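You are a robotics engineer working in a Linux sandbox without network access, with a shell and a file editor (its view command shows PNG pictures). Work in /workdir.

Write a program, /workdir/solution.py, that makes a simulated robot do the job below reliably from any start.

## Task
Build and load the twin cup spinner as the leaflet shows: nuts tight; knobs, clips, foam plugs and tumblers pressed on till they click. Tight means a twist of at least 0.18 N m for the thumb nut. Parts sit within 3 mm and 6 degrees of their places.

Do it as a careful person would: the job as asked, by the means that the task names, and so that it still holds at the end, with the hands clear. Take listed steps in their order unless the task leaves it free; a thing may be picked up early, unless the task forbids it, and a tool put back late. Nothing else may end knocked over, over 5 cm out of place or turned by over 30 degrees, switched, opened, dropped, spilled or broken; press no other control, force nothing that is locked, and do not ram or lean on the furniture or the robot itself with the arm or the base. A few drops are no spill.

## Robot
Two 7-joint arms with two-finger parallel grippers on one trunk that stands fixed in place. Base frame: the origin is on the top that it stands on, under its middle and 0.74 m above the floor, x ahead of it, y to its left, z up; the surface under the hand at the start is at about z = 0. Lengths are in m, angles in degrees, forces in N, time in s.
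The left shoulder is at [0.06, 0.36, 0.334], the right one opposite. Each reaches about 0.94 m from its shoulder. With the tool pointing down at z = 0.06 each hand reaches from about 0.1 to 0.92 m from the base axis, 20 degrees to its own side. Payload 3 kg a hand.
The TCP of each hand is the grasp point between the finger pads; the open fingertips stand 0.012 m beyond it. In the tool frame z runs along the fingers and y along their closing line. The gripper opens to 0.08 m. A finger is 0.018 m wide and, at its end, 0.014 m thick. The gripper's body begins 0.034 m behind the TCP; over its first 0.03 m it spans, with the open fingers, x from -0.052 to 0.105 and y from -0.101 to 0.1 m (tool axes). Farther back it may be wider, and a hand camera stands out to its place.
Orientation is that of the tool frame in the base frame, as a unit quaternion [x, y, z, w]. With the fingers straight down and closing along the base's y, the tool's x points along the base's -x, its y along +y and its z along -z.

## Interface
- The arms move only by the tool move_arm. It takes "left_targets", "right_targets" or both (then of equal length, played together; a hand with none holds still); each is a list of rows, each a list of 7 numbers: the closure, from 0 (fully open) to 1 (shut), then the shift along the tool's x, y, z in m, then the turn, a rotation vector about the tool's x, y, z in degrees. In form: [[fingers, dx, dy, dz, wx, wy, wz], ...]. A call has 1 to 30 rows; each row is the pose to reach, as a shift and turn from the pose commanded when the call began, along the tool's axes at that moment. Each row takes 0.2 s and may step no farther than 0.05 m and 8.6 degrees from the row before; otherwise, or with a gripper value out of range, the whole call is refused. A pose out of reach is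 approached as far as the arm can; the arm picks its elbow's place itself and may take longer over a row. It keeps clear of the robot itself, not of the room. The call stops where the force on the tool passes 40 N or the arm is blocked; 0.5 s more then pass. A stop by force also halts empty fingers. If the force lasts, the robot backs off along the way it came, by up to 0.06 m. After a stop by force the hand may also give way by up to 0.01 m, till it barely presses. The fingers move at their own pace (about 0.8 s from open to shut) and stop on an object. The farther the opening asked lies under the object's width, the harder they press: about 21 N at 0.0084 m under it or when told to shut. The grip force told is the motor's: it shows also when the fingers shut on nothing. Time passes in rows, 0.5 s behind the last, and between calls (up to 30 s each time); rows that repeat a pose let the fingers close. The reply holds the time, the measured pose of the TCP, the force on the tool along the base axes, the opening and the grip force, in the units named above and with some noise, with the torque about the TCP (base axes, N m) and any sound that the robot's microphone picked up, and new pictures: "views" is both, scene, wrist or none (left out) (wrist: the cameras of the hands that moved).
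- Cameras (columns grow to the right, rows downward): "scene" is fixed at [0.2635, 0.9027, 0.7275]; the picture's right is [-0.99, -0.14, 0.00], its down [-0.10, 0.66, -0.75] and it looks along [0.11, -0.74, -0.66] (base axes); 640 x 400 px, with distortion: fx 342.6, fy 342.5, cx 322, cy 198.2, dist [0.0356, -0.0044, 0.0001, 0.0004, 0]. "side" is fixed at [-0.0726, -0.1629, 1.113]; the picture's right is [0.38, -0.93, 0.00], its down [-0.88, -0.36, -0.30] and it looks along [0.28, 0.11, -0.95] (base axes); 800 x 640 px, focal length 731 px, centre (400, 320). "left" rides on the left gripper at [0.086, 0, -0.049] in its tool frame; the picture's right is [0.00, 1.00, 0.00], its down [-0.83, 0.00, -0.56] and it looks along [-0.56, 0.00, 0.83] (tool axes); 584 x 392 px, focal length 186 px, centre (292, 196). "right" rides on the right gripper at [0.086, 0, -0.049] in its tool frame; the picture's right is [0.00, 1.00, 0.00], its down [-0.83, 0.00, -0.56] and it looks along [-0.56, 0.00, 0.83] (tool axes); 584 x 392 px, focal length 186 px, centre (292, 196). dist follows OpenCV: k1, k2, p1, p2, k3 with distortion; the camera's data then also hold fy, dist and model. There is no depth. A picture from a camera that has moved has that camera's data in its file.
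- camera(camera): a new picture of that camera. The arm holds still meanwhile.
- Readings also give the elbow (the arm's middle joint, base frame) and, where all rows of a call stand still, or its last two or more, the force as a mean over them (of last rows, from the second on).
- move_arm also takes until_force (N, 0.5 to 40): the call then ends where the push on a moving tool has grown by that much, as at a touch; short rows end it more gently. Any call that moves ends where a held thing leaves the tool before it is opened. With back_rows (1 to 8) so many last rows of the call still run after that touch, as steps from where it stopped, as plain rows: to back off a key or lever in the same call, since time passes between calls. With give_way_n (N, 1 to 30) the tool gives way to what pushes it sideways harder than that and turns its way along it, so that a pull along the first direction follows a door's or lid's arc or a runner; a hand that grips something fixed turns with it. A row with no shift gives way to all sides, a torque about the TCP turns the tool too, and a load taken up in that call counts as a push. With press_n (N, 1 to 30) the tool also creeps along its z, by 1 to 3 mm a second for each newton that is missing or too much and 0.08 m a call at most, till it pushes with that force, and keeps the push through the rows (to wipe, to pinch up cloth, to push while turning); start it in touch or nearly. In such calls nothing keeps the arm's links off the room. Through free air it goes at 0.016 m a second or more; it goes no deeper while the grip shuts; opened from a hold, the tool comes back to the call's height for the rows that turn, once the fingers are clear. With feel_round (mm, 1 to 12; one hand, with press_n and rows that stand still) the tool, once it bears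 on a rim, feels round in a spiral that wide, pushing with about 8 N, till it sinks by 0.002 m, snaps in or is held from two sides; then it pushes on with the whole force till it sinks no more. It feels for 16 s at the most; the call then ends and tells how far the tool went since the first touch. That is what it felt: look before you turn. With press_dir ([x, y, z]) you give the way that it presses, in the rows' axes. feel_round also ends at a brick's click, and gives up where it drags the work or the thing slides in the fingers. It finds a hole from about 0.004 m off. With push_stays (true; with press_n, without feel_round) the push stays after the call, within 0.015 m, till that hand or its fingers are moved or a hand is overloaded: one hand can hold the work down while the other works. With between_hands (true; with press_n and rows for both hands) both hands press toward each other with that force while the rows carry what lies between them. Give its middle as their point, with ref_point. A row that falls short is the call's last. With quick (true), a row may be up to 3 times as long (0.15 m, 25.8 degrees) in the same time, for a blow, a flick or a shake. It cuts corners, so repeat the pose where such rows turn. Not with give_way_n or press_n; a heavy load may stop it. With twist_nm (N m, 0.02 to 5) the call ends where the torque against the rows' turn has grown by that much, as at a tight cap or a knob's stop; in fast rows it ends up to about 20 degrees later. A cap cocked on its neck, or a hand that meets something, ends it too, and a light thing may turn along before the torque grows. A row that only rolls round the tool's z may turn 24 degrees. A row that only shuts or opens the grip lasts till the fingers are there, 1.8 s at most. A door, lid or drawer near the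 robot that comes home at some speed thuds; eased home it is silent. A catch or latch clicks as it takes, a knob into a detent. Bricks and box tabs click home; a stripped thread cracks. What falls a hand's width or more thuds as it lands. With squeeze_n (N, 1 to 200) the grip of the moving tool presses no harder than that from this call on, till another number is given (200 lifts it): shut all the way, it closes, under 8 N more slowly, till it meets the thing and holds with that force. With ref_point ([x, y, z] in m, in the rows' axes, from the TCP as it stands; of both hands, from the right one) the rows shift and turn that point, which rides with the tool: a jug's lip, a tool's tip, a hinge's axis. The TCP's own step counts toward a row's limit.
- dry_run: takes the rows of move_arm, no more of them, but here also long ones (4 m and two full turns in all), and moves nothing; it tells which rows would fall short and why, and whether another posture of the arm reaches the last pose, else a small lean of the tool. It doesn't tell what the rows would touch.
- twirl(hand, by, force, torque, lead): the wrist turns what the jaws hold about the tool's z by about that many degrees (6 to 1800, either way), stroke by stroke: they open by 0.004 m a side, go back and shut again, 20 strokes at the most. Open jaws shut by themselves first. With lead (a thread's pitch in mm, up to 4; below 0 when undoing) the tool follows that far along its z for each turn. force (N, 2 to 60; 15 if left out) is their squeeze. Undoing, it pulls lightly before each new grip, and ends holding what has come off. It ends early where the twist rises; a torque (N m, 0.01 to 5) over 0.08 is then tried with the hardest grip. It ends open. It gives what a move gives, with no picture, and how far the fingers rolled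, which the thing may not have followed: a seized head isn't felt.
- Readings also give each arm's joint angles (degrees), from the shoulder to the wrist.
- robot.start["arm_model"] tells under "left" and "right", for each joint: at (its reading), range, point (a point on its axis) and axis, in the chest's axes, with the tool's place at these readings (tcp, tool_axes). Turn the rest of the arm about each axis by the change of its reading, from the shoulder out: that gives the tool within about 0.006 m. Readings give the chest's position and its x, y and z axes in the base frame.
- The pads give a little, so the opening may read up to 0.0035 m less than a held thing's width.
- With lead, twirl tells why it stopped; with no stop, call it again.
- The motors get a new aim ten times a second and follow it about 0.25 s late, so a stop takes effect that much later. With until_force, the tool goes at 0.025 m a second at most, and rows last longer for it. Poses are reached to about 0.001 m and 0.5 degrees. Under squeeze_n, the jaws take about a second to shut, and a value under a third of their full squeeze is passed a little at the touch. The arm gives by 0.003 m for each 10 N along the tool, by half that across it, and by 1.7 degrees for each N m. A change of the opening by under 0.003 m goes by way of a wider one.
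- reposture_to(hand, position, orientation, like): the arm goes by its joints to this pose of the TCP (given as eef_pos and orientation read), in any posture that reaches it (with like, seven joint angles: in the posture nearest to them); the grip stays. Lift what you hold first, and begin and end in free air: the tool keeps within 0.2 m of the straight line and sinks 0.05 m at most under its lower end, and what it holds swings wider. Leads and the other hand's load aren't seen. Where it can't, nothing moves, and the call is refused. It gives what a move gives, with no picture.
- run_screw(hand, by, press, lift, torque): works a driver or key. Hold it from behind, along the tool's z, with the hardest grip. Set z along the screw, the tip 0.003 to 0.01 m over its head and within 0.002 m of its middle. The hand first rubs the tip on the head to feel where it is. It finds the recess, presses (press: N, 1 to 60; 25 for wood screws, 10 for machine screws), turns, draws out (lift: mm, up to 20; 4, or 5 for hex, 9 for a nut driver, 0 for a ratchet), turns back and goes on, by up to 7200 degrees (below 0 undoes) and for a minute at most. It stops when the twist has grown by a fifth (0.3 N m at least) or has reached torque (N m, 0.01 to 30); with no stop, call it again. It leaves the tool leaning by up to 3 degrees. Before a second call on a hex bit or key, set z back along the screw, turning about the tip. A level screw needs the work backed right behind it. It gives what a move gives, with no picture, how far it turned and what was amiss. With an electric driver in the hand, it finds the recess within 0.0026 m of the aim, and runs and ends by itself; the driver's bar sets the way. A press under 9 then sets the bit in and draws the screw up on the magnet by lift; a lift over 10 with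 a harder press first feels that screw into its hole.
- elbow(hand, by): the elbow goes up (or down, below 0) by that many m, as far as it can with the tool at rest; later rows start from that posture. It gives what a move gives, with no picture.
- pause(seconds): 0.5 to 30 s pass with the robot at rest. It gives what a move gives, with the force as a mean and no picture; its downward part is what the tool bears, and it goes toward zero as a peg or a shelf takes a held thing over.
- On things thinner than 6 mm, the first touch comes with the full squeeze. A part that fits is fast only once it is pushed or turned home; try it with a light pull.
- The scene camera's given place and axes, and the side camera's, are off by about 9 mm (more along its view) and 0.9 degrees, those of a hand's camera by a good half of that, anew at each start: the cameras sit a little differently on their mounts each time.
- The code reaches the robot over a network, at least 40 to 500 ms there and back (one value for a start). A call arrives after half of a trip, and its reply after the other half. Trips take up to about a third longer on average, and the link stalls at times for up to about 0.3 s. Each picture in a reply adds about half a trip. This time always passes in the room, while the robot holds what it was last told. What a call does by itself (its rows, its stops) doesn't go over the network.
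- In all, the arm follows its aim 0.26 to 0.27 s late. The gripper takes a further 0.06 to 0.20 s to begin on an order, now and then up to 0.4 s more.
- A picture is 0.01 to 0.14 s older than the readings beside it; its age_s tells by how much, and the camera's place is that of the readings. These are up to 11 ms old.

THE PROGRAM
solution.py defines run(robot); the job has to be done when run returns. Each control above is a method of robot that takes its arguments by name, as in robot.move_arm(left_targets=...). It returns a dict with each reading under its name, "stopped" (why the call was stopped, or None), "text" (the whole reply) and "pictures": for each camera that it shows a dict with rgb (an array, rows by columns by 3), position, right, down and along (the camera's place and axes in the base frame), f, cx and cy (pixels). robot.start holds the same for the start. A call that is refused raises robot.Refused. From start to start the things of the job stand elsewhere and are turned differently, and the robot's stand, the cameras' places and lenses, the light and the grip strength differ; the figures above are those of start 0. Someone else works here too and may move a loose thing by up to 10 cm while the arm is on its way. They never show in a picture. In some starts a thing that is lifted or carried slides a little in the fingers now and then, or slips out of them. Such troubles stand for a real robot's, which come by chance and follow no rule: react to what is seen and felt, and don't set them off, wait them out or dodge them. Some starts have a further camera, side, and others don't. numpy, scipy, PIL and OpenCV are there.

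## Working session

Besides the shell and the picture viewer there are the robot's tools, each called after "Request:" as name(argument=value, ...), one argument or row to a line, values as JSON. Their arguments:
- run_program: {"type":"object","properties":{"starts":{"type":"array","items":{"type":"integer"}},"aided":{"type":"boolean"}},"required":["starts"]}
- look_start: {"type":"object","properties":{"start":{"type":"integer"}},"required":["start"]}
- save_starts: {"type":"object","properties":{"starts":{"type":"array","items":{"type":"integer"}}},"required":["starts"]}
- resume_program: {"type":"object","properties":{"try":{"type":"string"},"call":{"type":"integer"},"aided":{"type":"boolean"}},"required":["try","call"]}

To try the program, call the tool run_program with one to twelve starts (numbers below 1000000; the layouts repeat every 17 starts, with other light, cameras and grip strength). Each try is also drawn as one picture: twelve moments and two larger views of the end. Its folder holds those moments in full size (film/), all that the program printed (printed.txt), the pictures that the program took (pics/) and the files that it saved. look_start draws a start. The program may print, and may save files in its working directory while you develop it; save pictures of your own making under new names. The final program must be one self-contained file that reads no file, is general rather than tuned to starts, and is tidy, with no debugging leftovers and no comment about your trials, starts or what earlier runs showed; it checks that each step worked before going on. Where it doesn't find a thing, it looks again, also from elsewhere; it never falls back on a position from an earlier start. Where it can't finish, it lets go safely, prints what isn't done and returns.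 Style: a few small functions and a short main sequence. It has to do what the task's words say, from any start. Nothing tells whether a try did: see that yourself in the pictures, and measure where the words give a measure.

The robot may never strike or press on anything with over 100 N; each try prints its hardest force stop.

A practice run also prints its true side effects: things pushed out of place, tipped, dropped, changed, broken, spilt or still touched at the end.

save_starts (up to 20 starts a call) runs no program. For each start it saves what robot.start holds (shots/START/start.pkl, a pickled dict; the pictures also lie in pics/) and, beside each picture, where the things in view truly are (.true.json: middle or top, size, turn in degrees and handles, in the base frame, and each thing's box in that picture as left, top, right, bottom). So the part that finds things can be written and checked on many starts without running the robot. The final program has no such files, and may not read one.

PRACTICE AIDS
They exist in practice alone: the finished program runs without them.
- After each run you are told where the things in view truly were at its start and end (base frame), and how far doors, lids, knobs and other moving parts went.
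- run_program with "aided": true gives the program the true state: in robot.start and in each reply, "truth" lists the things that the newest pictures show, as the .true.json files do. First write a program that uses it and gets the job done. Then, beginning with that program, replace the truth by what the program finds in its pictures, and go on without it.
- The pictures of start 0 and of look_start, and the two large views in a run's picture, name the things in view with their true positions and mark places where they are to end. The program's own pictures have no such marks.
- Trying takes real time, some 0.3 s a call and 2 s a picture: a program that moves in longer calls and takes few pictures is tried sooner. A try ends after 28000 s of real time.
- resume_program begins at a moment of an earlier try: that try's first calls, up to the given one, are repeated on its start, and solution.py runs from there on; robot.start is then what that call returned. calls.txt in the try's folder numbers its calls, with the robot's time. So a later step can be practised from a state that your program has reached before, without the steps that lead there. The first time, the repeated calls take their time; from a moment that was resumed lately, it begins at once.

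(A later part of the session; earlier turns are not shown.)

```bash
cd /workdir; cat src/10_geom.py src/20_parts.py src/25_kinds.py
```

```text
"""Builds and loads the twin cup spinner. Lengths are in mm, angles in degrees, poses are 4 x 4 matrices."""
import itertools
import re
from functools import cached_property

import cv2
import numpy as np
from numpy.linalg import inv, norm
from scipy.spatial.distance import cdist
from scipy.spatial.transform import Rotation

cv2.setNumThreads(1)
X, Y, Z = np.eye(3)
FAR = 40.0  # clearances beyond this don't matter
TRIES = 25
RANDOM = np.random.default_rng(0)


class Trouble(Exception):
    """A step did not work out."""


class Touch(Trouble):
    """The hand or its load met something on the way down."""


# ---------------------------------------------------------------- geometry

def pose(shift=(0, 0, 0), turn=(0, 0, 0)):
    """The pose with this shift and rotation vector."""
    result = np.eye(4)
    result[:3, :3], result[:3, 3] = cv2.Rodrigues(np.radians(turn, dtype=float))[0], shift
    return result


def axes_pose(origin, x, z):
    return np.vstack([np.column_stack([x, np.cross(z, x), z, origin]), [0, 0, 0, 1]])


def turn_about(point, turn):
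    return pose(point, turn) @ pose(-np.asarray(point, float))


def raised(frames, heights):
    frames = np.array(frames)
    frames[..., 2, 3] += heights
    return frames


def turn_of(frame):
    return np.degrees(Rotation.from_matrix(frame[..., :3, :3]).as_rotvec())


def apply(frame, points):
    """Points carried by a pose, or by each of several."""
    return points @ np.swapaxes(frame[..., :3, :3], -1, -2) + frame[..., None, :3, 3]


def unit(vector):
    return vector / np.maximum(norm(vector, axis=-1, keepdims=True), 1e-9)


def blend(first, last, share):
    return pose(share * (last - first)[:3, 3]) @ first @ pose(turn=share * turn_of(inv(first) @ last))


def between(first, last, step, turn_step):
    """Evenly spaced poses that lead from first to last."""
    count = int(max(norm((last - first)[:3, 3]) / step, norm(turn_of(inv(first) @ last)) / turn_step)) + 1
    return [blend(first, last, k / count) for k in range(1, count + 1)]


class Solid:
    """A box whose edges along one axis may be rounded; fully rounded, it is a cylinder."""

    def __init__(self, x, y, z, radius=0.0, axis=2, colour=None):
        low, high = np.array([span if np.ndim(span) else (-span, span) for span in (x, y, z)], float).T
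        self.centre, self.half, self.radius, self.colour = (low + high) / 2, (high - low) / 2, radius, colour
        self.order = [(axis + 1) % 3, (axis + 2) % 3, axis]
        self.u, self.v, self.w = np.eye(3)[self.order]
        self.length = self.half[axis]
        self.core = (self.half - radius) * (self.u + self.v)

    def distance(self, points):
        u, v, w = (abs(points[..., k] - self.centre[k]) - self.half[k] for k in self.order)
        u, v = u + self.radius, v + self.radius
        side = np.hypot(np.maximum(u, 0), np.maximum(v, 0)) + np.minimum(np.maximum(u, v), 0) - self.radius
        return np.hypot(np.maximum(side, 0), np.maximum(w, 0)) + np.minimum(np.maximum(side, w), 0)

    def outward(self, angles):
        """Side normals at these angles (radians) and the outline's points that belong to them."""
        normals = np.outer(np.cos(angles), self.u) + np.outer(np.sin(angles), self.v)
        return normals, self.centre + np.sign(normals) * self.core + self.radius * normals

    def outline(self, step):
        """Points and tangents round the middle cross-section."""
        corners = self.outward((np.arange(64) + 0.5) * np.pi / 32)[1]
        sides = np.roll(corners, -1, 0) - corners
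        ends = np.cumsum(norm(sides, axis=1))
        count = max(int(ends[-1] / step), 8)
        along = (np.arange(count) + 0.5) * ends[-1] / count
        k = np.searchsorted(ends, along)
        return corners[k] + sides[k] - unit(sides[k]) * (ends[k] - along)[:, None], unit(sides[k])

    def skin(self, step):
        """Points all over the surface."""
        loop = np.vstack([self.outline(step)[0], self.outward(np.pi / 4 * np.arange(1, 8, 2))[1]])
        heights = np.linspace(-self.length, self.length, int(2 * self.length / step) + 2)
        spans = [np.linspace(-h, h, int(2 * h / step) + 2)[1:-1] for h in self.half[self.order[:2]]]
        cap = self.centre + np.reshape([a * self.u + b * self.v for a, b in itertools.product(*spans)], (-1, 3))
        cap = cap[self.distance(cap) < 0]
        return np.vstack([loop + h * self.w for h in heights] + [cap + h * self.w for h in heights[[0, -1]]])

    def creases(self, step):
        """Points and tangents along the sharp edges."""
        loop, tangents = self.outline(step)
        lines = [(loop + h * self.w, tangents) for h in (-self.length, self.length)]
        return lines + (self.uprights(np.pi / 4 * np.arange(1, 8, 2), step) if not self.radius else [])

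    def limbs(self, eye, step):
        """Points and tangents along the two lines where the rounded side turns away from the eye."""
        angles = (np.arange(180) + 0.5) * np.pi / 90
        normals, points = self.outward(angles)
        facing = ((eye - points) * normals).sum(1) > 0
        return self.uprights(angles[facing != np.roll(facing, 1)], step) if self.radius else []

    def uprights(self, angles, step):
        heights = np.linspace(-self.length, self.length, int(2 * self.length / step) + 2)[1:-1, None]
        return [(foot + heights * self.w, np.tile(self.w, (len(heights), 1))) for foot in self.outward(angles)[1]]

    @cached_property
    def faces(self):
        normals, points = self.outward(np.linspace(0, 2 * np.pi, 24 if self.radius else 4, endpoint=False))
        offsets = np.r_[(normals * points).sum(1), self.length + np.array([1, -1]) * (self.centre @ self.w)]
        return np.vstack([normals, self.w, -self.w]), offsets - 0.1 - 0.009 * self.radius

    def hides(self, points, eye):
        normals, offsets = self.faces
        slope = normals @ (eye - points).T + 1e-9
        crossing = (offsets[:, None] - normals @ points.T) / slope
        return np.where(slope < 0, crossing, 0).max(0) < np.where(slope > 0, crossing, 1).min(0)


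def cylinder(radius, span, axis=2, at=(0, 0), colour=None):
    spans = [(c - radius, c + radius) for c in at]
    spans.insert(axis, span)
    return Solid(*spans, radius, axis, colour)


class Shape:
    """A union of solids."""

    def __init__(self, *solids, step=10.0):
        self.solids, self.step = solids, step
        low = np.min([s.centre - s.half for s in solids], 0)
        high = np.max([s.centre + s.half for s in solids], 0)
        self.centre, self.size = (low + high) / 2, high - low
        self.corners = np.array(list(itertools.product(*zip(low, high))))

    def distance(self, points):
        return np.min([s.distance(points) for s in self.solids], 0)

    def hides(self, points, eye):
        return np.any([s.hides(points, eye) for s in self.solids], 0)

    def coincides(self, first, second):
        """Whether the shape fills about the same space in two poses."""
        return self.distance(apply(inv(first) @ second, self.skin[::len(self.skin) // 40 + 1])).max() < 8

    @cached_property
    def skin(self):
        points = np.vstack([s.skin(self.step) for s in self.solids])
        return points[self.distance(points) > -0.2]

    @cached_property
    def patches(self):
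        """For each colour, points on the surface, away from the edges."""
        found = {}
        for solid in self.solids:
            if solid.colour not in (None, 'steel') and np.sort(solid.half)[1] > 3:
                points = solid.skin(self.step / 2)
                inner = (abs(points - solid.centre) < solid.half - 1.5).sum(1) >= 2 - bool(solid.radius)
                found.setdefault(solid.colour, []).append(points[inner & (self.distance(points) > -0.2)])
        return [(colour, RANDOM.permutation(np.vstack(points))[:150]) for colour, points in found.items()]

    @cached_property
    def creases(self):
        """For each solid, its sharp edges without the seams where it runs flush into a like one."""
        found = []
        for solid in self.solids:
            points, tangents = map(np.vstack, zip(*solid.creases(self.step / 3)))
            across = unit(np.cross(tangents, (0.3, 0.5, 0.8)))
            ring = [points + 0.3 * (np.cos(a) * across + np.sin(a) * np.cross(tangents, across))
                    for a in np.arange(12) * np.pi / 6]
            alike = Shape(*(s for s in self.solids if s.colour == solid.colour))
            sharp = ~np.isin((alike.distance(np.array(ring)) < 0).sum(0), (5, 6, 7, 12))
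            found.append((points[sharp], tangents[sharp]))
        return found

    def edges(self, eye):
        """Points and tangents of the edges that a camera at this point can tell apart.

        Black shows only its outline, a thin blue wall only its lit rim, any other thin solid only its outline."""
        lines = [(*line, np.full(len(line[0]), k)) for k, solid in enumerate(self.solids)
                 for line in [self.creases[k]] + solid.limbs(eye, self.step / 3)]
        points, tangents, owner = map(np.concatenate, zip(*lines))
        seen = ~self.hides(points, eye)
        points, tangents, owner = points[seen], tangents[seen], owner[seen]
        beyond, plain = points + 200 * unit(points - eye), np.ones(len(points), bool)
        black = np.array([solid.colour == 'black' for solid in self.solids])[owner]
        for k, solid in enumerate(self.solids):
            which = black if solid.colour == 'black' else owner == k
            if solid.colour == 'black' or norm(eye - solid.centre) > 70 * solid.half.min():
                plain[which] &= solid.hides(points[which], beyond[which]) == (solid.colour == 'blue' and eye[2] > 40)
        return points[plain], tangents[plain]


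class Thing:
    """A shape that stands somewhere in the room. Its riders keep their places on it when it moves."""

    def __init__(self, name, shape, place=None):
        self.name, self.shape, self.riders, self.pose = name, shape, [], place

    @property
    def pose(self):
        return self._pose

    @pose.setter
    def pose(self, place):
        self._pose = place
        for rider in self.riders:
            rider.pose = place @ rider.place

    @property
    def centre(self):
        return apply(self.pose, self.shape.centre)[0]


def clearance(points, things, radii=0.0):
    """For each row of points, how far the balls round them stay from the things."""
    flat = points.reshape(-1, 3)
    columns, radii = flat.T.copy(), np.broadcast_to(radii, points.shape[:-1]).ravel()
    best, reach = np.full(len(flat), FAR), FAR + radii.max()
    low, high = columns.min(1), columns.max(1)
    for thing in things:
        corners = apply(thing.pose, thing.shape.corners)
        first, last = corners.min(0) - reach, corners.max(0) + reach
        if (first < high).all() and (last > low).all():
            near = np.flatnonzero(columns[2] < last[2])
            for k in (0, 1):
                near = near[abs(2 * columns[k, near] - first[k] - last[k]) < last[k] - first[k]]
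            if len(near):
                distance = thing.shape.distance(apply(inv(thing.pose), flat[near])) - radii[near]
                best[near] = np.minimum(best[near], distance)
    return best.reshape(points.shape[:-1]).min(-1)

# ---------------------------------------------------------------- the kit

def mirrored(*spans):
    """A span and its mirror image."""
    return [(low, high) for a, b in spans for low, high in ((a, b), (-b, -a))]


STUDS = np.array([(-170, -60, 0), (-170, 60, 0), (-15, 0, 0)], float)


def plate_shape():
    solids = [Solid(190, 100, (0, 7), colour='gold')]
    solids += [cylinder(3, (7, 20), at=stud[:2], colour='steel') for stud in STUDS]
    for lane, side in itertools.product((-60, 60), (-1, 1)):
        for x, y, length, width in ((-115, 26.5 * side, 25, 2), (-15 + 14.5 * side, 0, 2, 16),
                                    (100 + 73 * side, 0, 2, 12), (100, 30 * side, 50, 2)):
            solids.append(Solid((x - length, x + length), (lane + y - width, lane + y + width), (7, 10), colour='black'))
    return Shape(*solids, step=18.0)


def arm_shape(colour):
    return Shape(Solid((-85, -63), 6, 6, colour='steel'), cylinder(11, (-63, 85), 0, colour='white'),
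                 cylinder(15, (10.5, 18.5), 0, colour=colour))


PLATE = plate_shape()
SLAB = Shape(Solid(190, 100, (-20, 7)))  # the plate with the bench under it
RIM, RIM_TANGENTS = PLATE.solids[0].outline(20)
MOTOR = Shape(Solid((-62, 32), 24, (0, 4), colour='gold'), Solid((-6.5, 36), 23, (4, 85), 2, colour='gold'),
              cylinder(3, (85, 96), at=(14, 0), colour='steel'), cylinder(13, (36, 62), 0, (0, 62), 'steel'))
BRIDGE = Shape(Solid(12, 83, (0, 4), colour='gold'),
               *(Solid(12, y, (4, 28), colour='gold') for y in mirrored((37.5, 83))),
               *(Solid(12, y, (28, 34), colour='gold') for y in mirrored((42.5, 78))),
               *(Solid(4, y, (34, 42), colour='steel') for y in mirrored((52, 68))))
NUT = Shape(cylinder(8.3, (0, 8)), cylinder(12.8, (8, 20.3), colour='red'), step=7.0)
KNOB = Shape(cylinder(10.6, (0, 18), colour='black'), step=7.0)
SADDLE = Shape(Solid(12, 18, (0, 14.5), colour='white'),
               *(Solid(12, y, (14.5, 30), colour='white') for y in mirrored((11.5, 18))), step=8.0)
CLIP = Shape(Solid(12, 23, (46, 53), colour='black'),
             *(Solid(12, y, (0, 46), colour='black') for y in mirrored((19, 23))), step=8.0)
TRAY = Shape(Solid(69, 26, (0, 2), colour='blue'),
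             *(Solid(66, y, (0, 16), colour='blue') for y in mirrored((24.5, 27))),
             *(Solid(x, 23, (0, 16), colour='blue') for x in mirrored((67.5, 70))))
ARMS = {colour: arm_shape(colour) for colour in ('green', 'pink')}
SHANK = Shape(Solid((-83.5, -63), 6, 6, colour='steel'), cylinder(11, (-63, -40), 0), step=4.0)
PLUGS = {colour: Shape(cylinder(23, (0, 126), colour=colour), step=12.0) for colour in ('green', 'pink')}
TUMBLERS = {colour: Shape(cylinder(26.5, (0, 130), colour=colour), step=12.0) for colour in ('white', 'black')}

WALL = Shape(Solid((8, 2000), 2000, (0, 2000)))
RACK = Shape(Solid(58, 50, (0, 8)), *(Solid(x, 50, (0, 24)) for x in mirrored((38, 52))))
LEAFLET = Shape(Solid((0, 4), 211, (7, 103)), Solid((-0.5, 0), (-185, -54), (19, 87), colour='gold'), step=24.0)
LEAFLET_STAND = Shape(Solid((0, 12), 212, (0, 308)), Solid((0, 130), 170, (0, 308)))
LEAN = pose(turn=31 * Y)

class Grasp:
    """The tool's pose in a part's frame, the part's width there, and a cost for being less than ideal."""

    def __init__(self, tool, width, cost):
        self.tool, self.width, self.cost = tool, width, cost


def grasps(points, width, closing=Y, pitches=range(-45, 46, 15), ideal=0, cost=0):
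    """Grasps at some points, the best first, pitched about the closing line, with the camera on either side."""
    up = X if closing[2] else Z
    return [Grasp(pose(point, pitch * closing) @ axes_pose(np.zeros(3), side * np.cross(up, closing), -up), width,
                  cost + 6 * k + 0.3 * abs(pitch - ideal))
            for k, point in enumerate(points) for pitch in pitches for side in (1, -1)]


def lying(shape, turn):
    """The pose in which a shape, turned so, touches the bench."""
    return pose(-apply(pose(turn=turn), shape.skin)[:, 2].min() * Z, turn)


class Kind:
    """A kind of part: how it looks, how it is held and how it goes on; how it may lie after a fall and be held then."""
    keyed = False

    def __init__(self, shape, likeness, folds, holds, entry, force, clicks=False, falls=(), spots=()):
        self.shape, self.likeness, self.folds = shape, likeness, folds
        self.entry, self.force, self.clicks = np.array(entry, float), force, clicks
        self.turns = np.array([pose(turn=360 * k / folds * Z) for k in range(folds)])
        self.rests = [lying(shape, turn) for turn in (0 * Z, *falls)]
        self.ends_alike = len(shape.solids) == 1
        self.grasps = holds[::1 + (folds == ROUND)]
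        self.spares = [Grasp(grasp.tool @ pose(-back * Z), width, 30 + 2 * back) for point, width, closing in spots
                       for grasp in grasps([point], width, closing, np.arange(-180, 180, 7.5))[::1 + (folds == ROUND)]
                       for back in (0, 5, 9.5)]


class ArmKind(Kind):
    """A collar arm, whose square shank goes into a socket. It comes on a rack; on the bench it lies on its collar."""
    keyed = True

    def __init__(self, shape):
        holds = grasps([(14.5, 0, 0), (14.5, 0, 4)], 30, ideal=15)
        holds += grasps([(72, 0, 2)], 22, Y, (0, 15, 30, 40, 47, 54), cost=60)
        super().__init__(shape, 0.52, 1, holds, (26, 0, 0), 10)
        self.rests = [pose(RACK_HEIGHT * Z), lying(shape, -3 * Y)]
        self.spares = holds + grasps([(x, 0, z) for z in (2, 7) for x in (-8, -30, 40, -50, 60)], 22, cost=30)


def sleeve_kind(shape, likeness, entry):
    """A plug or a tumbler: it comes standing and goes on lying."""
    (width, _, top), tilts = shape.size, (-90, -75, -60, -45, -30, 30, 45, 60, 75, 90)
    holds = [Grasp(grasp.tool, width, 0.2 * (45 - depth)) for depth in (45, 28, 14)
             for grasp in grasps([(0, 0, top - depth)], width, pitches=tilts)]
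    return Kind(shape, likeness, ROUND, holds, (entry, 0, 0), 12, True, (90 * Y, 180 * Y),
                [((0, 0, z), width, Y) for z in (30, top - 30)])


ROUND = 24
RACK_HEIGHT = 27
AXIS_HEIGHT = 69  # of the motors' sockets
NUT_TRAVEL = 6.7  # how far a nut runs down its stud
TIGHT = 0.23  # N m
RUB = 200  # how far from its middle the plate rubs on the bench
KINDS = {
    'motor': Kind(
        MOTOR, 0.67, 1, grasps([(14, 0, 70), (14, 0, 76)], 48)
        + grasps([(14, y, z) for y, z in ((16, 33), (-16, 33), (22, 82), (-22, 82), (0, 88.5))], 44, X,
                 range(-75, 76, 15), cost=80), (0, 0, 17), 8, falls=(90 * X, -90 * X, 64 * Y, -124 * Y),
        spots=[((14, y, z), 44, X) for y in (-14, 14) for z in (33, 78)] + [((10, 0, 60), 48, Y)]),
    'bridge': Kind(
        BRIDGE, 0.6, 2, grasps([(0, 60, 22)], 46) + grasps([(0, 60, 22), (0, 74, 24)], 24, X, cost=60), (0, 0, 17), 8,
        falls=(90 * Y, 180 * Y), spots=[((x, 60, 19), 46, Y) for x in (-4, 4)] + [((0, 60, 8), 24, X)]),
    'nut': Kind(
        NUT, 0.85, ROUND, grasps([(0, 0, 18), (0, 0, 21.5)], 25.5, pitches=range(-63, 64, 9)), (0, 0, 7.5), 4,
        falls=(90 * Y, 61 * Y, 180 * Y), spots=[((0, 0, z), 25.5, Y) for z in (9, 14)]),
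    'knob': Kind(
        KNOB, 0.9, ROUND, grasps([(0, 0, 16), (0, 0, 19), (0, 0, 22)], 21), (0, 0, 13), 12, True,
        falls=(90 * Y, 180 * Y), spots=[((0, 0, z), 21, Y) for z in (7, 11)]),
    'saddle': Kind(
        SADDLE, 0.45, 2, grasps([(0, 0, 21), (0, 0, 26)], 36)[::2]
        + grasps([(0, 0, 17), (0, 14, 24), (0, -14, 24)], 24, X, cost=50)[::2], (0, 0, 11), 8,
        falls=(90 * Y, 90 * X, 180 * X), spots=[((0, 0, 15), 36, Y), ((0, 0, 11), 24, X), ((0, 10, 15), 30, Z)]),
    'tray': Kind(
        TRAY, 0.8, 2, grasps([(0, 0, 17.5), (0, 0, 20.5), (25, 0, 20.5), (-25, 0, 20.5)], 54)[::2], (0, 0, 7), 6,
        falls=(90 * Y, 180 * Y), spots=[((x, 0, z), 54, Y) for x in (-50, 50) for z in (5, 11)]),
    'clip': Kind(
        CLIP, 0.76, 2, grasps([(0, 0, 44)], 46)[::2]
        + grasps([(0, 0, 59.5), (0, 19, 55), (0, -19, 55)], 24, X, cost=80)[::2], (0, 0, 48), 12, True,
        falls=(90 * Y, 90 * X, 180 * X),
        spots=[((0, 0, 12), 46, Y), ((0, 0, 42), 46, Y), ((0, 20, 48), 24, X), ((0, 0, 49.5), 7, Z)]),
    **{f'{colour} arm': ArmKind(shape) for colour, shape in ARMS.items()},
    **{f'{colour} plug': sleeve_kind(shape, 0.84, 71) for colour, shape in PLUGS.items()},
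    'white tumbler': sleeve_kind(TUMBLERS['white'], 0.58, 122),
    'black tumbler': sleeve_kind(TUMBLERS['black'], 0.9, 122),
}
SEARCH_ORDER = ('motor', 'bridge', 'nut', 'clip', 'knob', 'saddle', 'green plug', 'pink plug', 'black tumbler', 'tray',
                'green arm', 'pink arm', 'white tumbler')


def leaflet_steps():
    """The kinds of the parts and their places on the plate, in the leaflet's order."""
    def pair(kinds, x, z, turn=0 * Y):
        return [(kind, pose((x, lane, z), turn)) for kind, lane in zip(kinds, (60, -60))]

    return (pair(['motor'] * 2, -124, 7) + [('bridge', pose((-15, 0, 7)))]
            + pair(['nut'] * 2, -170, 10 + NUT_TRAVEL) + [('nut', pose((-15, 0, 10 + NUT_TRAVEL)))]
            + pair(['knob'] * 2, -110, 93) + pair(['saddle'] * 2, -15, 41) + pair(['tray'] * 2, 100, 7)
            + pair(['green arm', 'pink arm'], 1, AXIS_HEIGHT) + pair(['clip'] * 2, -15, 35)
            + pair(['green plug', 'pink plug'], 20, 68, 90 * Y)
            + pair(['white tumbler', 'black tumbler'], 31, 68, 90 * Y))


class Part(Thing):
    """A part of the kit. Once fitted, it has a place on the plate; while astray, it is not where its pose says."""

    def __init__(self, name):
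        super().__init__(name, KINDS[name].shape)
        self.kind, self.place, self.astray = KINDS[name], None, True
        self.unsure = False  # after a mishap, a plain cylinder's open end may be either, and a collar arm may have rolled
        self.refuted = []  # poses in which it was looked or felt for in vain

    def miss(self, place):
        self.pose, self.astray = place, True
        self.refuted.append(place)

    @property
    def toppled(self):
        return bool(self.pose[2, 2] < 0.85)
```

```bash
cd /workdir; cat src/30_kin.py src/40_arm.py
```

```text
# ---------------------------------------------------------------- the arms' geometry

CAMERA = pose((86, 0, -49), (-26.76, -26.76, 87.09))  # a hand camera's nominal mount
PALM = Shape(Solid(23, 102, (-62, -34), 8), Solid(32, 104, (-132, -62), 20),
             Solid((76, 106), 16, (-72, -34)), Solid((25, 85), 10, (-100, -60)),
             Solid((-53, -25), 15, (-95, -46)), step=14.0)
FINGER = np.array([(x, y, z) for z, half, thick in ((12, 9, 14), (4, 9, 14), (-4, 9, 14), (-10, 9.5, 18), (-16, 10, 22),
                                                    (-22, 10.5, 26.5), (-30, 10.5, 26.5))
                   for x in (-half, 0, half) for y in (0, thick / 2, thick)])
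HAND_BALLS = np.array([(0, -70, -80), (0, 0, -80), (0, 70, -80), (70, 0, -65), (0, 0, -20)], float)
HAND = -len(HAND_BALLS)  # where they begin among an arm's balls


def hand_points(gap):
    finger = FINGER + gap / 2 * Y
    return np.vstack([PALM.skin, finger, finger * (1, -1, 1)])


def spin(axis, angles):
    """Rotation matrices about one axis."""
    cross, angles = np.cross(np.eye(3), axis), np.radians(angles)[..., None, None]
    return np.eye(3) + np.sin(angles) * cross + (1 - np.cos(angles)) * (cross @ cross)


def rotate(matrices, vectors):
    return (matrices @ vectors[..., None])[..., 0]


def angle_about(axis, first, second):
    along = (first @ axis) * (second @ axis)
    return np.degrees(np.arctan2(np.cross(first, second) @ axis, (first * second).sum(-1) - along))


def two_turns(outer, inner, first, second, sign):
    """The angles about two square axes that carry one vector to another; NaN where there are none."""
    a, b = second @ outer, first @ inner
    with np.errstate(invalid='ignore'):
        c = sign * np.sqrt((first * first).sum(-1) - a * a - b * b)
    middle = a[..., None] * outer + b[..., None] * inner + c[..., None] * np.cross(outer, inner)
    return angle_about(outer, middle, second), angle_about(inner, first, middle)


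class Linkage:
    """The kinematics of one arm."""

    def __init__(self, start, name):
        model = start['arm_model'][name]
        chest = axes_pose(1000 * np.array(start['chest position']), *np.array(start['chest axes'])[[0, 2]])
        self.zero, (self.low, self.high) = np.array(model['at']), np.array(model['range']).T
        self.high[5] = min(self.high[5], 149)  # beyond this the hand folds against the forearm
        self.points = apply(chest, 1000 * np.array(model['point']))
        self.axes = unit(np.array(model['axis']) @ chest[:3, :3].T)
        self.tool = chest @ axes_pose(1000 * np.array(model['tcp']), *np.array(model['tool_axes'])[[0, 2]])

    def forward(self, postures):
        """The tool's poses and the joints' points and axes."""
        frames, step = np.tile(np.eye(4), (2, len(postures), 1, 1))
        points, axes = np.zeros((2, len(postures), 7, 3))
        for j, (point, axis) in enumerate(zip(self.points, self.axes)):
            points[:, j], axes[:, j] = apply(frames, point[None])[:, 0], frames[:, :3, :3] @ axis
            step[:, :3, :3] = spin(axis, postures[:, j] - self.zero[j])
            step[:, :3, 3] = point - step[:, :3, :3] @ point
            frames = frames @ step
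        return frames @ self.tool, points, axes

    def balls(self, postures):
        """The centres and radii of balls that cover the arm from the shoulder to the fingers."""
        tools, points, axes = self.forward(postures)
        shoulder, upper, elbow, wrist = (points[:, j] for j in (1, 2, 3, 5))
        forearm = axes[:, 4] * ((elbow - wrist) * axes[:, 4]).sum(1, keepdims=True)
        balls = [(shoulder + side * 65 * axes[:, 1], 66) for side in (-1, 1)]
        balls += [(shoulder + t * (upper - shoulder), 65) for t in (0.3, 0.55, 0.8)]
        balls += [(wrist + t * forearm, 62) for t in (0.85, 0.65)]
        for side in (-1, 1):
            balls += [(elbow + side * 58 * axes[:, 3], 62), (wrist + side * 55 * axes[:, 5], 62)]
            balls += [(wrist + t * forearm + side * 60 * axes[:, 5], 48) for t in (0.45, 0.22)]
        balls += [(tools[:, :3, 3] - back * tools[:, :3, 2], 52) for back in (245, 200, 155)]
        balls += [(centres, 42) for centres in apply(tools, HAND_BALLS).swapaxes(0, 1)]
        return np.stack([b[0] for b in balls], 1), np.array([b[1] for b in balls], float)

    def slack(self, postures):
        return np.minimum(postures - self.low, self.high - postures).min(-1)

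    def postures(self, tools, step=12.0):
        """Postures that reach these poses, on every branch and for many angles of the last joint, and whose they are."""
        a, (shoulder, elbow, wrist, last) = self.axes, self.points[[1, 3, 5, 6]]
        which, q7, side = (v.ravel() for v in np.meshgrid(
            np.arange(len(tools)), np.arange(self.low[6] + 5, self.high[6], step) - self.zero[6], (-1, 1)))
        motion, undo = (np.asarray(tools) @ inv(self.tool))[which], spin(a[6], -q7)
        turned = motion[:, :3, :3] @ undo
        back = shoulder - motion[:, :3, 3] - rotate(motion[:, :3, :3], last + undo @ (wrist - last))
        lower, upper = wrist - elbow, shoulder - elbow
        with np.errstate(invalid='ignore'):
            bend = np.degrees(np.arccos((lower @ lower + upper @ upper - (back * back).sum(1))
                                        / (2 * norm(lower) * norm(upper))))
        now = angle_about(a[3], upper, lower)
        q4 = np.sign(now) * bend - now
        q5, q6 = two_turns(a[4], a[5], rotate(turned.swapaxes(1, 2), back), spin(a[3], -q4) @ upper - lower, side)
        rest, found = turned @ (spin(a[3], q4) @ spin(a[4], q5) @ spin(a[5], q6)).swapaxes(1, 2), []
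        for flip in (-1, 1):
            q1, q2 = two_turns(a[0], a[1], np.tile(a[2], (len(q7), 1)), rest @ a[2], flip)
            q3 = angle_about(a[2], a[1], rotate((spin(a[0], q1) @ spin(a[1], q2)).swapaxes(1, 2), rest @ a[1]))
            found.append((np.column_stack([q1, q2, q3, q4, q5, q6, q7]) + self.zero - self.low) % 360 + self.low)
        found = np.vstack(found)
        within = self.slack(found) > 4
        return found[within], np.tile(which, 2)[within]

    def jacobians(self, postures):
        """The tool's poses, and how it shifts and turns with each joint; a degree counts as 5 mm."""
        tools, points, axes = self.forward(postures)
        return tools, np.dstack([np.cross(axes, tools[:, None, :3, 3] - points) * np.pi / 180, 5 * axes])

    def agility(self, postures):
        """How readily the tool moves in its worst direction: zero in a singular posture, about two in a good one."""
        return np.linalg.svd(self.jacobians(postures)[1], compute_uv=False)[:, -1]

    def track(self, postures, paths):
        """How each posture changes, by the least joint motion, along its path of tool poses; NaN where it can't."""
        trail = [postures]
        for tools in np.swapaxes(paths, 0, 1):
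            for _ in range(3):
                now, jacobian = self.jacobians(postures)
                error = np.c_[(tools - now)[:, :3, 3], 5 * turn_of(tools[:, :3, :3] @ now[:, :3, :3].swapaxes(1, 2))]
                weights = np.linalg.solve(jacobian.swapaxes(1, 2) @ jacobian + 0.02 * np.eye(6), error[..., None])
                postures = postures + np.clip(jacobian @ weights, -25, 25)[..., 0]
            trail.append(np.where(norm(error, axis=1, keepdims=True) < 3, postures, np.nan))
        return np.stack(trail, 1)

    def strain(self, postures):
        """A cost for cramped, stretched or twisted postures."""
        elbow = np.interp(postures[..., 3], (0, 55, 152, 172), (80, 0, 0, 70))
        return 0.35 * np.maximum(19 - self.slack(postures), 0) ** 2 + elbow + abs(postures) @ (0.05, 0, 0.15, 0, 0.15, 0, 0)


def distance_in_joints(first, second):
    return 0.2 * abs(first - second).max(-1) + 0.05 * abs(first - second).sum(-1)


# ---------------------------------------------------------------- moving the arms

OPEN = 80.0
BASE = Shape(Solid((-150, 76), 92, (0, 25), 70), Solid((-130, 70), 70, (0, 140), 68), cylinder(60, (0, 334)))
MARGIN = 30  # that the robot keeps from itself
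KEEP_OFF = Shape(Solid((-180, 106), 122, (0, 55), 100), Solid((-160, 100), 100, (0, 165), 98), cylinder(90, (0, 334)))
MAST = Shape(cylinder(24, (0, 830)), Solid((-40, 120), 70, (740, 950)))
MAST_FOOT = Shape(Solid((-95, 85), 34, (60, 105), 10), cylinder(50, (0, 60), at=(10, 0)))


class Cell:
    """The robot, its last readings and all that is known to stand round it."""

    def __init__(self, robot):
        self.robot, self.reading = robot, robot.start
        self.arms = [Arm(self, name) for name in ('left', 'right')]
        self.fixtures = [Thing('bench', Shape(Solid(3000, 3000, (-500, 0))), pose()),
                         Thing('mast', MAST, pose((10, 0, 90), -13 * Y)), Thing('mast', MAST_FOOT, pose())]
        self.fixtures += [Thing(name, shape, pose(arm.points[1] * (1, 1, 0)))
                          for arm in self.arms for name, shape in (('base', BASE), ('keep off', KEEP_OFF))]
        self.room, self.parts, self.plate = {}, [], Thing('plate', PLATE)
        self.plate.kind, self.plate.astray = Kind(PLATE, 0.65, 1, [], 0 * Z, 0), False

    def obstacles(self, *but):
        held = [arm.load for arm in self.arms] + [part for part in self.parts if part.astray]
        return [thing for thing in (*self.fixtures, *self.room.values(), self.plate, *self.parts)
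                if thing.pose is not None and thing not in but and thing not in held]

    def standing(self, *but):
        """The obstacles that stand on the bench and are as large as their shapes."""
        return [thing for thing in self.obstacles(*but) if thing.name not in ('bench', 'wall', 'unseen', 'keep off')]

    def loose(self):
        """The parts that are known to lie about."""
        return [thing for thing in self.obstacles() if thing in self.parts and thing.place is None]

    def choose_homes(self):
        """Picks for each arm a high posture to wait in, turned outward as far as the walls allow."""
        homes = np.array([(-turn, -25, 0, 115, 0, 85, 0) for turn in (75, 50, 25, 0)], float)
        for arm in self.arms:
            arm.home = homes[np.argmax(np.r_[arm.body_room(homes[:-1]) > 30, True])]

    def call(self, control, **arguments):
        try:
            self.reading = getattr(self.robot, control)(**arguments)
        except self.robot.Refused as refusal:
            raise Trouble(f'{control} was refused: {refusal}') from None
        return self.reading


class Arm(Linkage):
    def __init__(self, cell, name):
        super().__init__(cell.reading, name)
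        self.cell, self.name, self.mount, self.closure = cell, name, CAMERA, 0.0
        self.load, self.hold, self.held_gap = None, None, 0  # what the hand holds, its pose in the tool frame, its width
        self.imprint, self.misses = None, 0  # how the load looked at first; how often it has missed its place
        self.home, self.trail = None, []  # the posture to wait in; the poses that lead back to free air
        self.attempts, self.failures = [], []  # the tool's poses in the present piece of work, and where work failed

    def read(self, key):
        return np.array(self.cell.reading[f'{self.name}_{key}'])

    @property
    def other(self):
        return next(arm for arm in self.cell.arms if arm is not self)

    @property
    def posture(self):
        return self.read('joint angles')

    @property
    def gap(self):
        return 1000 * self.read('finger_gap')

    @property
    def pose(self):
        return pose(1000 * self.read('eef_pos'), Rotation.from_quat(self.read('orientation')).as_rotvec(degrees=True))

    def short_of(self, tool, direction):
        """How far the tool has still to go, along a direction, to get to a pose."""
        return (tool - self.pose)[:3, 3] @ direction

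    def body_room(self, postures, other=None, things=None):
        """How far the arm, its hand aside, stays from the things, itself and the other arm in the given posture."""
        balls, radii = self.balls(postures)
        rooms = [clearance(balls[:, 4:HAND], things or self.cell.obstacles(), radii[4:HAND])]
        for near, far, margin in ((slice(2), slice(8, HAND), MARGIN - 4), (slice(7), slice(HAND, None), 0)):
            apart = norm(balls[:, far, None] - balls[:, None, near], axis=-1) - radii[far, None] - radii[near]
            rooms.append(apart.min((1, 2)) - margin)
        if other is not None:
            apart = (cdist(balls.reshape(-1, 3), self.other.balls(other[None])[0][0]) - radii).min(1)
            rooms.append((apart.reshape(len(balls), -1) - radii).min(1) - MARGIN)
        return np.min(rooms, 0)

    def room(self, postures, other, things=None):
        """The same for the arm with its hand and its load."""
        points = hand_points(self.gap)[::3]
        if self.load:
            points = np.vstack([points, apply(self.hold, self.load.shape.skin[::2])])
        hand = clearance(apply(self.forward(postures)[0], points), things or self.cell.obstacles())
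        return np.minimum(hand, self.body_room(postures, other, things))

    def rooms(self, postures):
        """In columns, the room from the known things and from each space that has not been seen."""
        things = self.cell.obstacles()
        unseen = [thing for thing in things if thing.name == 'unseen']
        groups = [[thing for thing in things if thing not in unseen]] + [[thing] for thing in unseen]
        return np.column_stack([self.room(postures, self.other.posture, group) for group in groups])

    def route(self, goal, margin=22.0):
        """Postures that lead clear of everything from the present one to the goal."""
        ends = np.array([self.posture, goal])
        slack = np.minimum(self.rooms(ends) - 2, margin)

        def free(first, last):
            steps = np.linspace(first, last, int(abs(last - first).max() / 2.5) + 3)
            needed = np.min(slack + 0.6 * abs(steps[:, None] - ends).max(-1, keepdims=True), 1).clip(max=margin)
            return all((self.rooms(steps[k::n]) >= needed[k::n]).all() for k, n in ((2, 6), (0, 1)))

        if free(*ends):
            return [goal]
        trees = [[[end]] for end in ends]
        for spread in (10, 25, 45, 70):
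            shares = RANDOM.uniform(0, 1, (150, 1))
            vias = ends[0] + shares * (goal - ends[0]) + RANDOM.normal(0, spread, (150, 7))
            vias = vias.clip(self.low + 12, self.high - 12)
            vias = vias[self.rooms(vias).min(1) > margin + 5]
            for via in vias[np.argsort(norm(vias[:, None] - ends, axis=-1).sum(1))][:20]:
                nearest = [sorted(tree, key=lambda way: len(way) * 60 + norm(way[-1] - via))[:2] for tree in trees]
                ways = [next((way + [via] for way in near if free(way[-1], via)), None) for near in nearest]
                if all(ways):
                    return ways[0][1:] + ways[1][-2::-1]
                for tree, way in zip(trees, ways):
                    tree += [way] if way else []
        raise Trouble(f'no free way for the {self.name} arm')

    def travel(self, goal, tool=None):
        """Goes by the joints to a posture, ending on the tool's pose if one is given; off its route, it plans anew."""
        for _ in range(4):
            vias = [self.posture] + self.route(goal)
            stops = [stop for first, last in zip(vias, vias[1:]) for stop in self.legs(first, last)]
            for stop in stops:
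                self.swing(stop, tool if stop is stops[-1] else None)
                if abs(self.posture - stop).max() > 20:
                    break
            if stop is stops[-1] and self.is_in(goal):
                return
        raise Trouble(f'the {self.name} arm took another posture')

    def is_in(self, posture):
        here, there = self.balls(np.array([self.posture, posture]))[0]
        return norm(here - there, axis=1)[2:].max() < 60

    def swing(self, goal, tool=None):
        """One leg by the joints; the stretches where that is refused, as near the other arm, go by rows."""
        vias = np.linspace(self.posture, goal, int(abs(goal - self.posture).max() / 15) + 2)[1:]
        stops = list(zip(vias, self.forward(vias)[0]))
        stops[-1] = stops[-1] if tool is None else (goal, tool)
        while stops:
            reached = next((k for k in reversed(range(len(stops))) if self.reposture(*stops[k])), None)
            if reached is None:
                self.slide(stops[0][1], 15)
            del stops[:(reached or 0) + 1]

    def reposture(self, posture, tool):
        try:
            reply = self.cell.call('reposture_to', hand=self.name, position=(tool[:3, 3] / 1000).tolist(),
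                                   orientation=Rotation.from_matrix(tool[:3, :3]).as_quat().tolist(), like=posture.tolist())
        except Trouble:
            return None
        return self.checked(reply)

    def legs(self, first, last):
        """Splits a move by the joints until the tool keeps near a straight line in each leg."""
        path = self.forward(np.linspace(first, last, 7))[0][:, :3, 3]
        bulge, sag = norm(path - np.linspace(*path[[0, -1]], 7), axis=1).max(), path[[0, -1], 2].min() - path[:, 2].min()
        if bulge < 120 and sag < 25 and abs(last - first).max() < 130:
            return [last]
        return self.legs(first, (first + last) / 2) + self.legs((first + last) / 2, last)

    def checked(self, reply):
        """Passes a reply on unless the call was stopped; word that a load has left counts only while one is held."""
        if reply['stopped'] and (self.load or 'left the tool' not in reply['stopped']):
            raise Trouble(f"the {self.name} arm stopped: {reply['stopped']}")
        return reply

    def play(self, tools, closures=None, start=None, **options):
        """Runs the tool through poses in one call; start is the commanded pose, if that isn't the measured one."""
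        steps = inv(self.pose if start is None else start) @ np.array(tools)
        closures = closures or [self.closure] * len(tools)
        rows, self.closure = np.c_[closures, steps[:, :3, 3] / 1000, turn_of(steps)], closures[-1]
        return self.cell.call('move_arm', **{f'{self.name}_targets': rows.tolist()}, **options)

    def slide(self, tool, step=25.0, **options):
        """Moves the tool along a straight line; tells whether it got there without a touch."""
        for _ in range(3):
            reply = self.play(between(self.pose, tool, step, 7.0)[:28], **options)
            if 'as was asked' in (reply['stopped'] or ''):
                return False
            self.checked(reply)
            if norm((tool - self.pose)[:3, 3]) < 3.5 and norm(turn_of(inv(self.pose) @ tool)) < 2.5:
                return True
        raise Trouble(f'the {self.name} arm fell short')

    def still(self, rows=1, **options):
        """Rows without any shift, for the fingers or for pressing."""
        targets = [[self.closure] + [0.0] * 6] * rows
        return self.cell.call('move_arm', **{f'{self.name}_targets': targets}, **options)

    def jaws(self, gap, **options):
        self.closure = float(np.clip(1 - gap / OPEN, 0, 1))
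        return self.still(**options)

    def best_posture(self, tools, margin=25.0):
        """Of all ways to reach one of these poses, the roomy one that is nearest: its cost, the posture, the pose."""
        postures, which = self.postures(tools)
        cost = self.strain(postures) + distance_in_joints(postures, self.posture)
        order = np.argsort(cost)[:300]
        for chunk in np.array_split(order, len(order) // 30 + 1) if len(order) else ():
            for k in chunk[self.room(postures[chunk], self.other.home) > margin]:
                return cost[k], postures[k], tools[which[k]]
        return np.inf, None, None

    def ways(self, paths, costs, groups):
        """The best ways to run through paths of tool poses: their costs, first postures and paths' numbers."""
        postures, which = self.postures(paths[:, 0])
        rank = costs[which] + self.strain(postures)
        for key, most in ((which, 6), (groups[which], 40)):
            rank[rank_within(key, rank) >= most] = np.inf
        best = np.argsort(rank)[:min(np.isfinite(rank).sum(), 500)]
        trails, which = self.track(postures[best], paths[which[best], 1:]), which[best]
        good = self.slack(trails).min(1) > 3
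        if not good.any():
            return [], [], which[good]
        trails, which = trails[good], which[good]
        room = self.body_room(trails[:, 1::2].reshape(-1, 7), self.other.home).reshape(len(which), -1).min(1)
        cost = costs[which] + self.strain(trails).max(1) + 2 * np.maximum(25 - room, 0)
        cost += 0.2 * abs(np.diff(trails, axis=1)).max((1, 2))
        cost += 70 * np.maximum(1.3 - self.agility(trails[:, 3:].reshape(-1, 7)).reshape(len(which), -1).min(1), 0)
        return cost[room > 4], trails[room > 4, 0], which[room > 4]

    def go(self, posture, tool):
        self.other.park()
        self.travel(posture, tool)

    def park(self):
        if not self.is_in(self.home):
            self.travel(self.home)


def rank_within(groups, costs):
    """For each entry, how many of its group cost less."""
    order, ranks = np.lexsort((costs, groups)), np.zeros(len(costs), int)
    ranks[order] = np.arange(len(costs)) - np.searchsorted(groups[order], groups[order])
    return ranks
```

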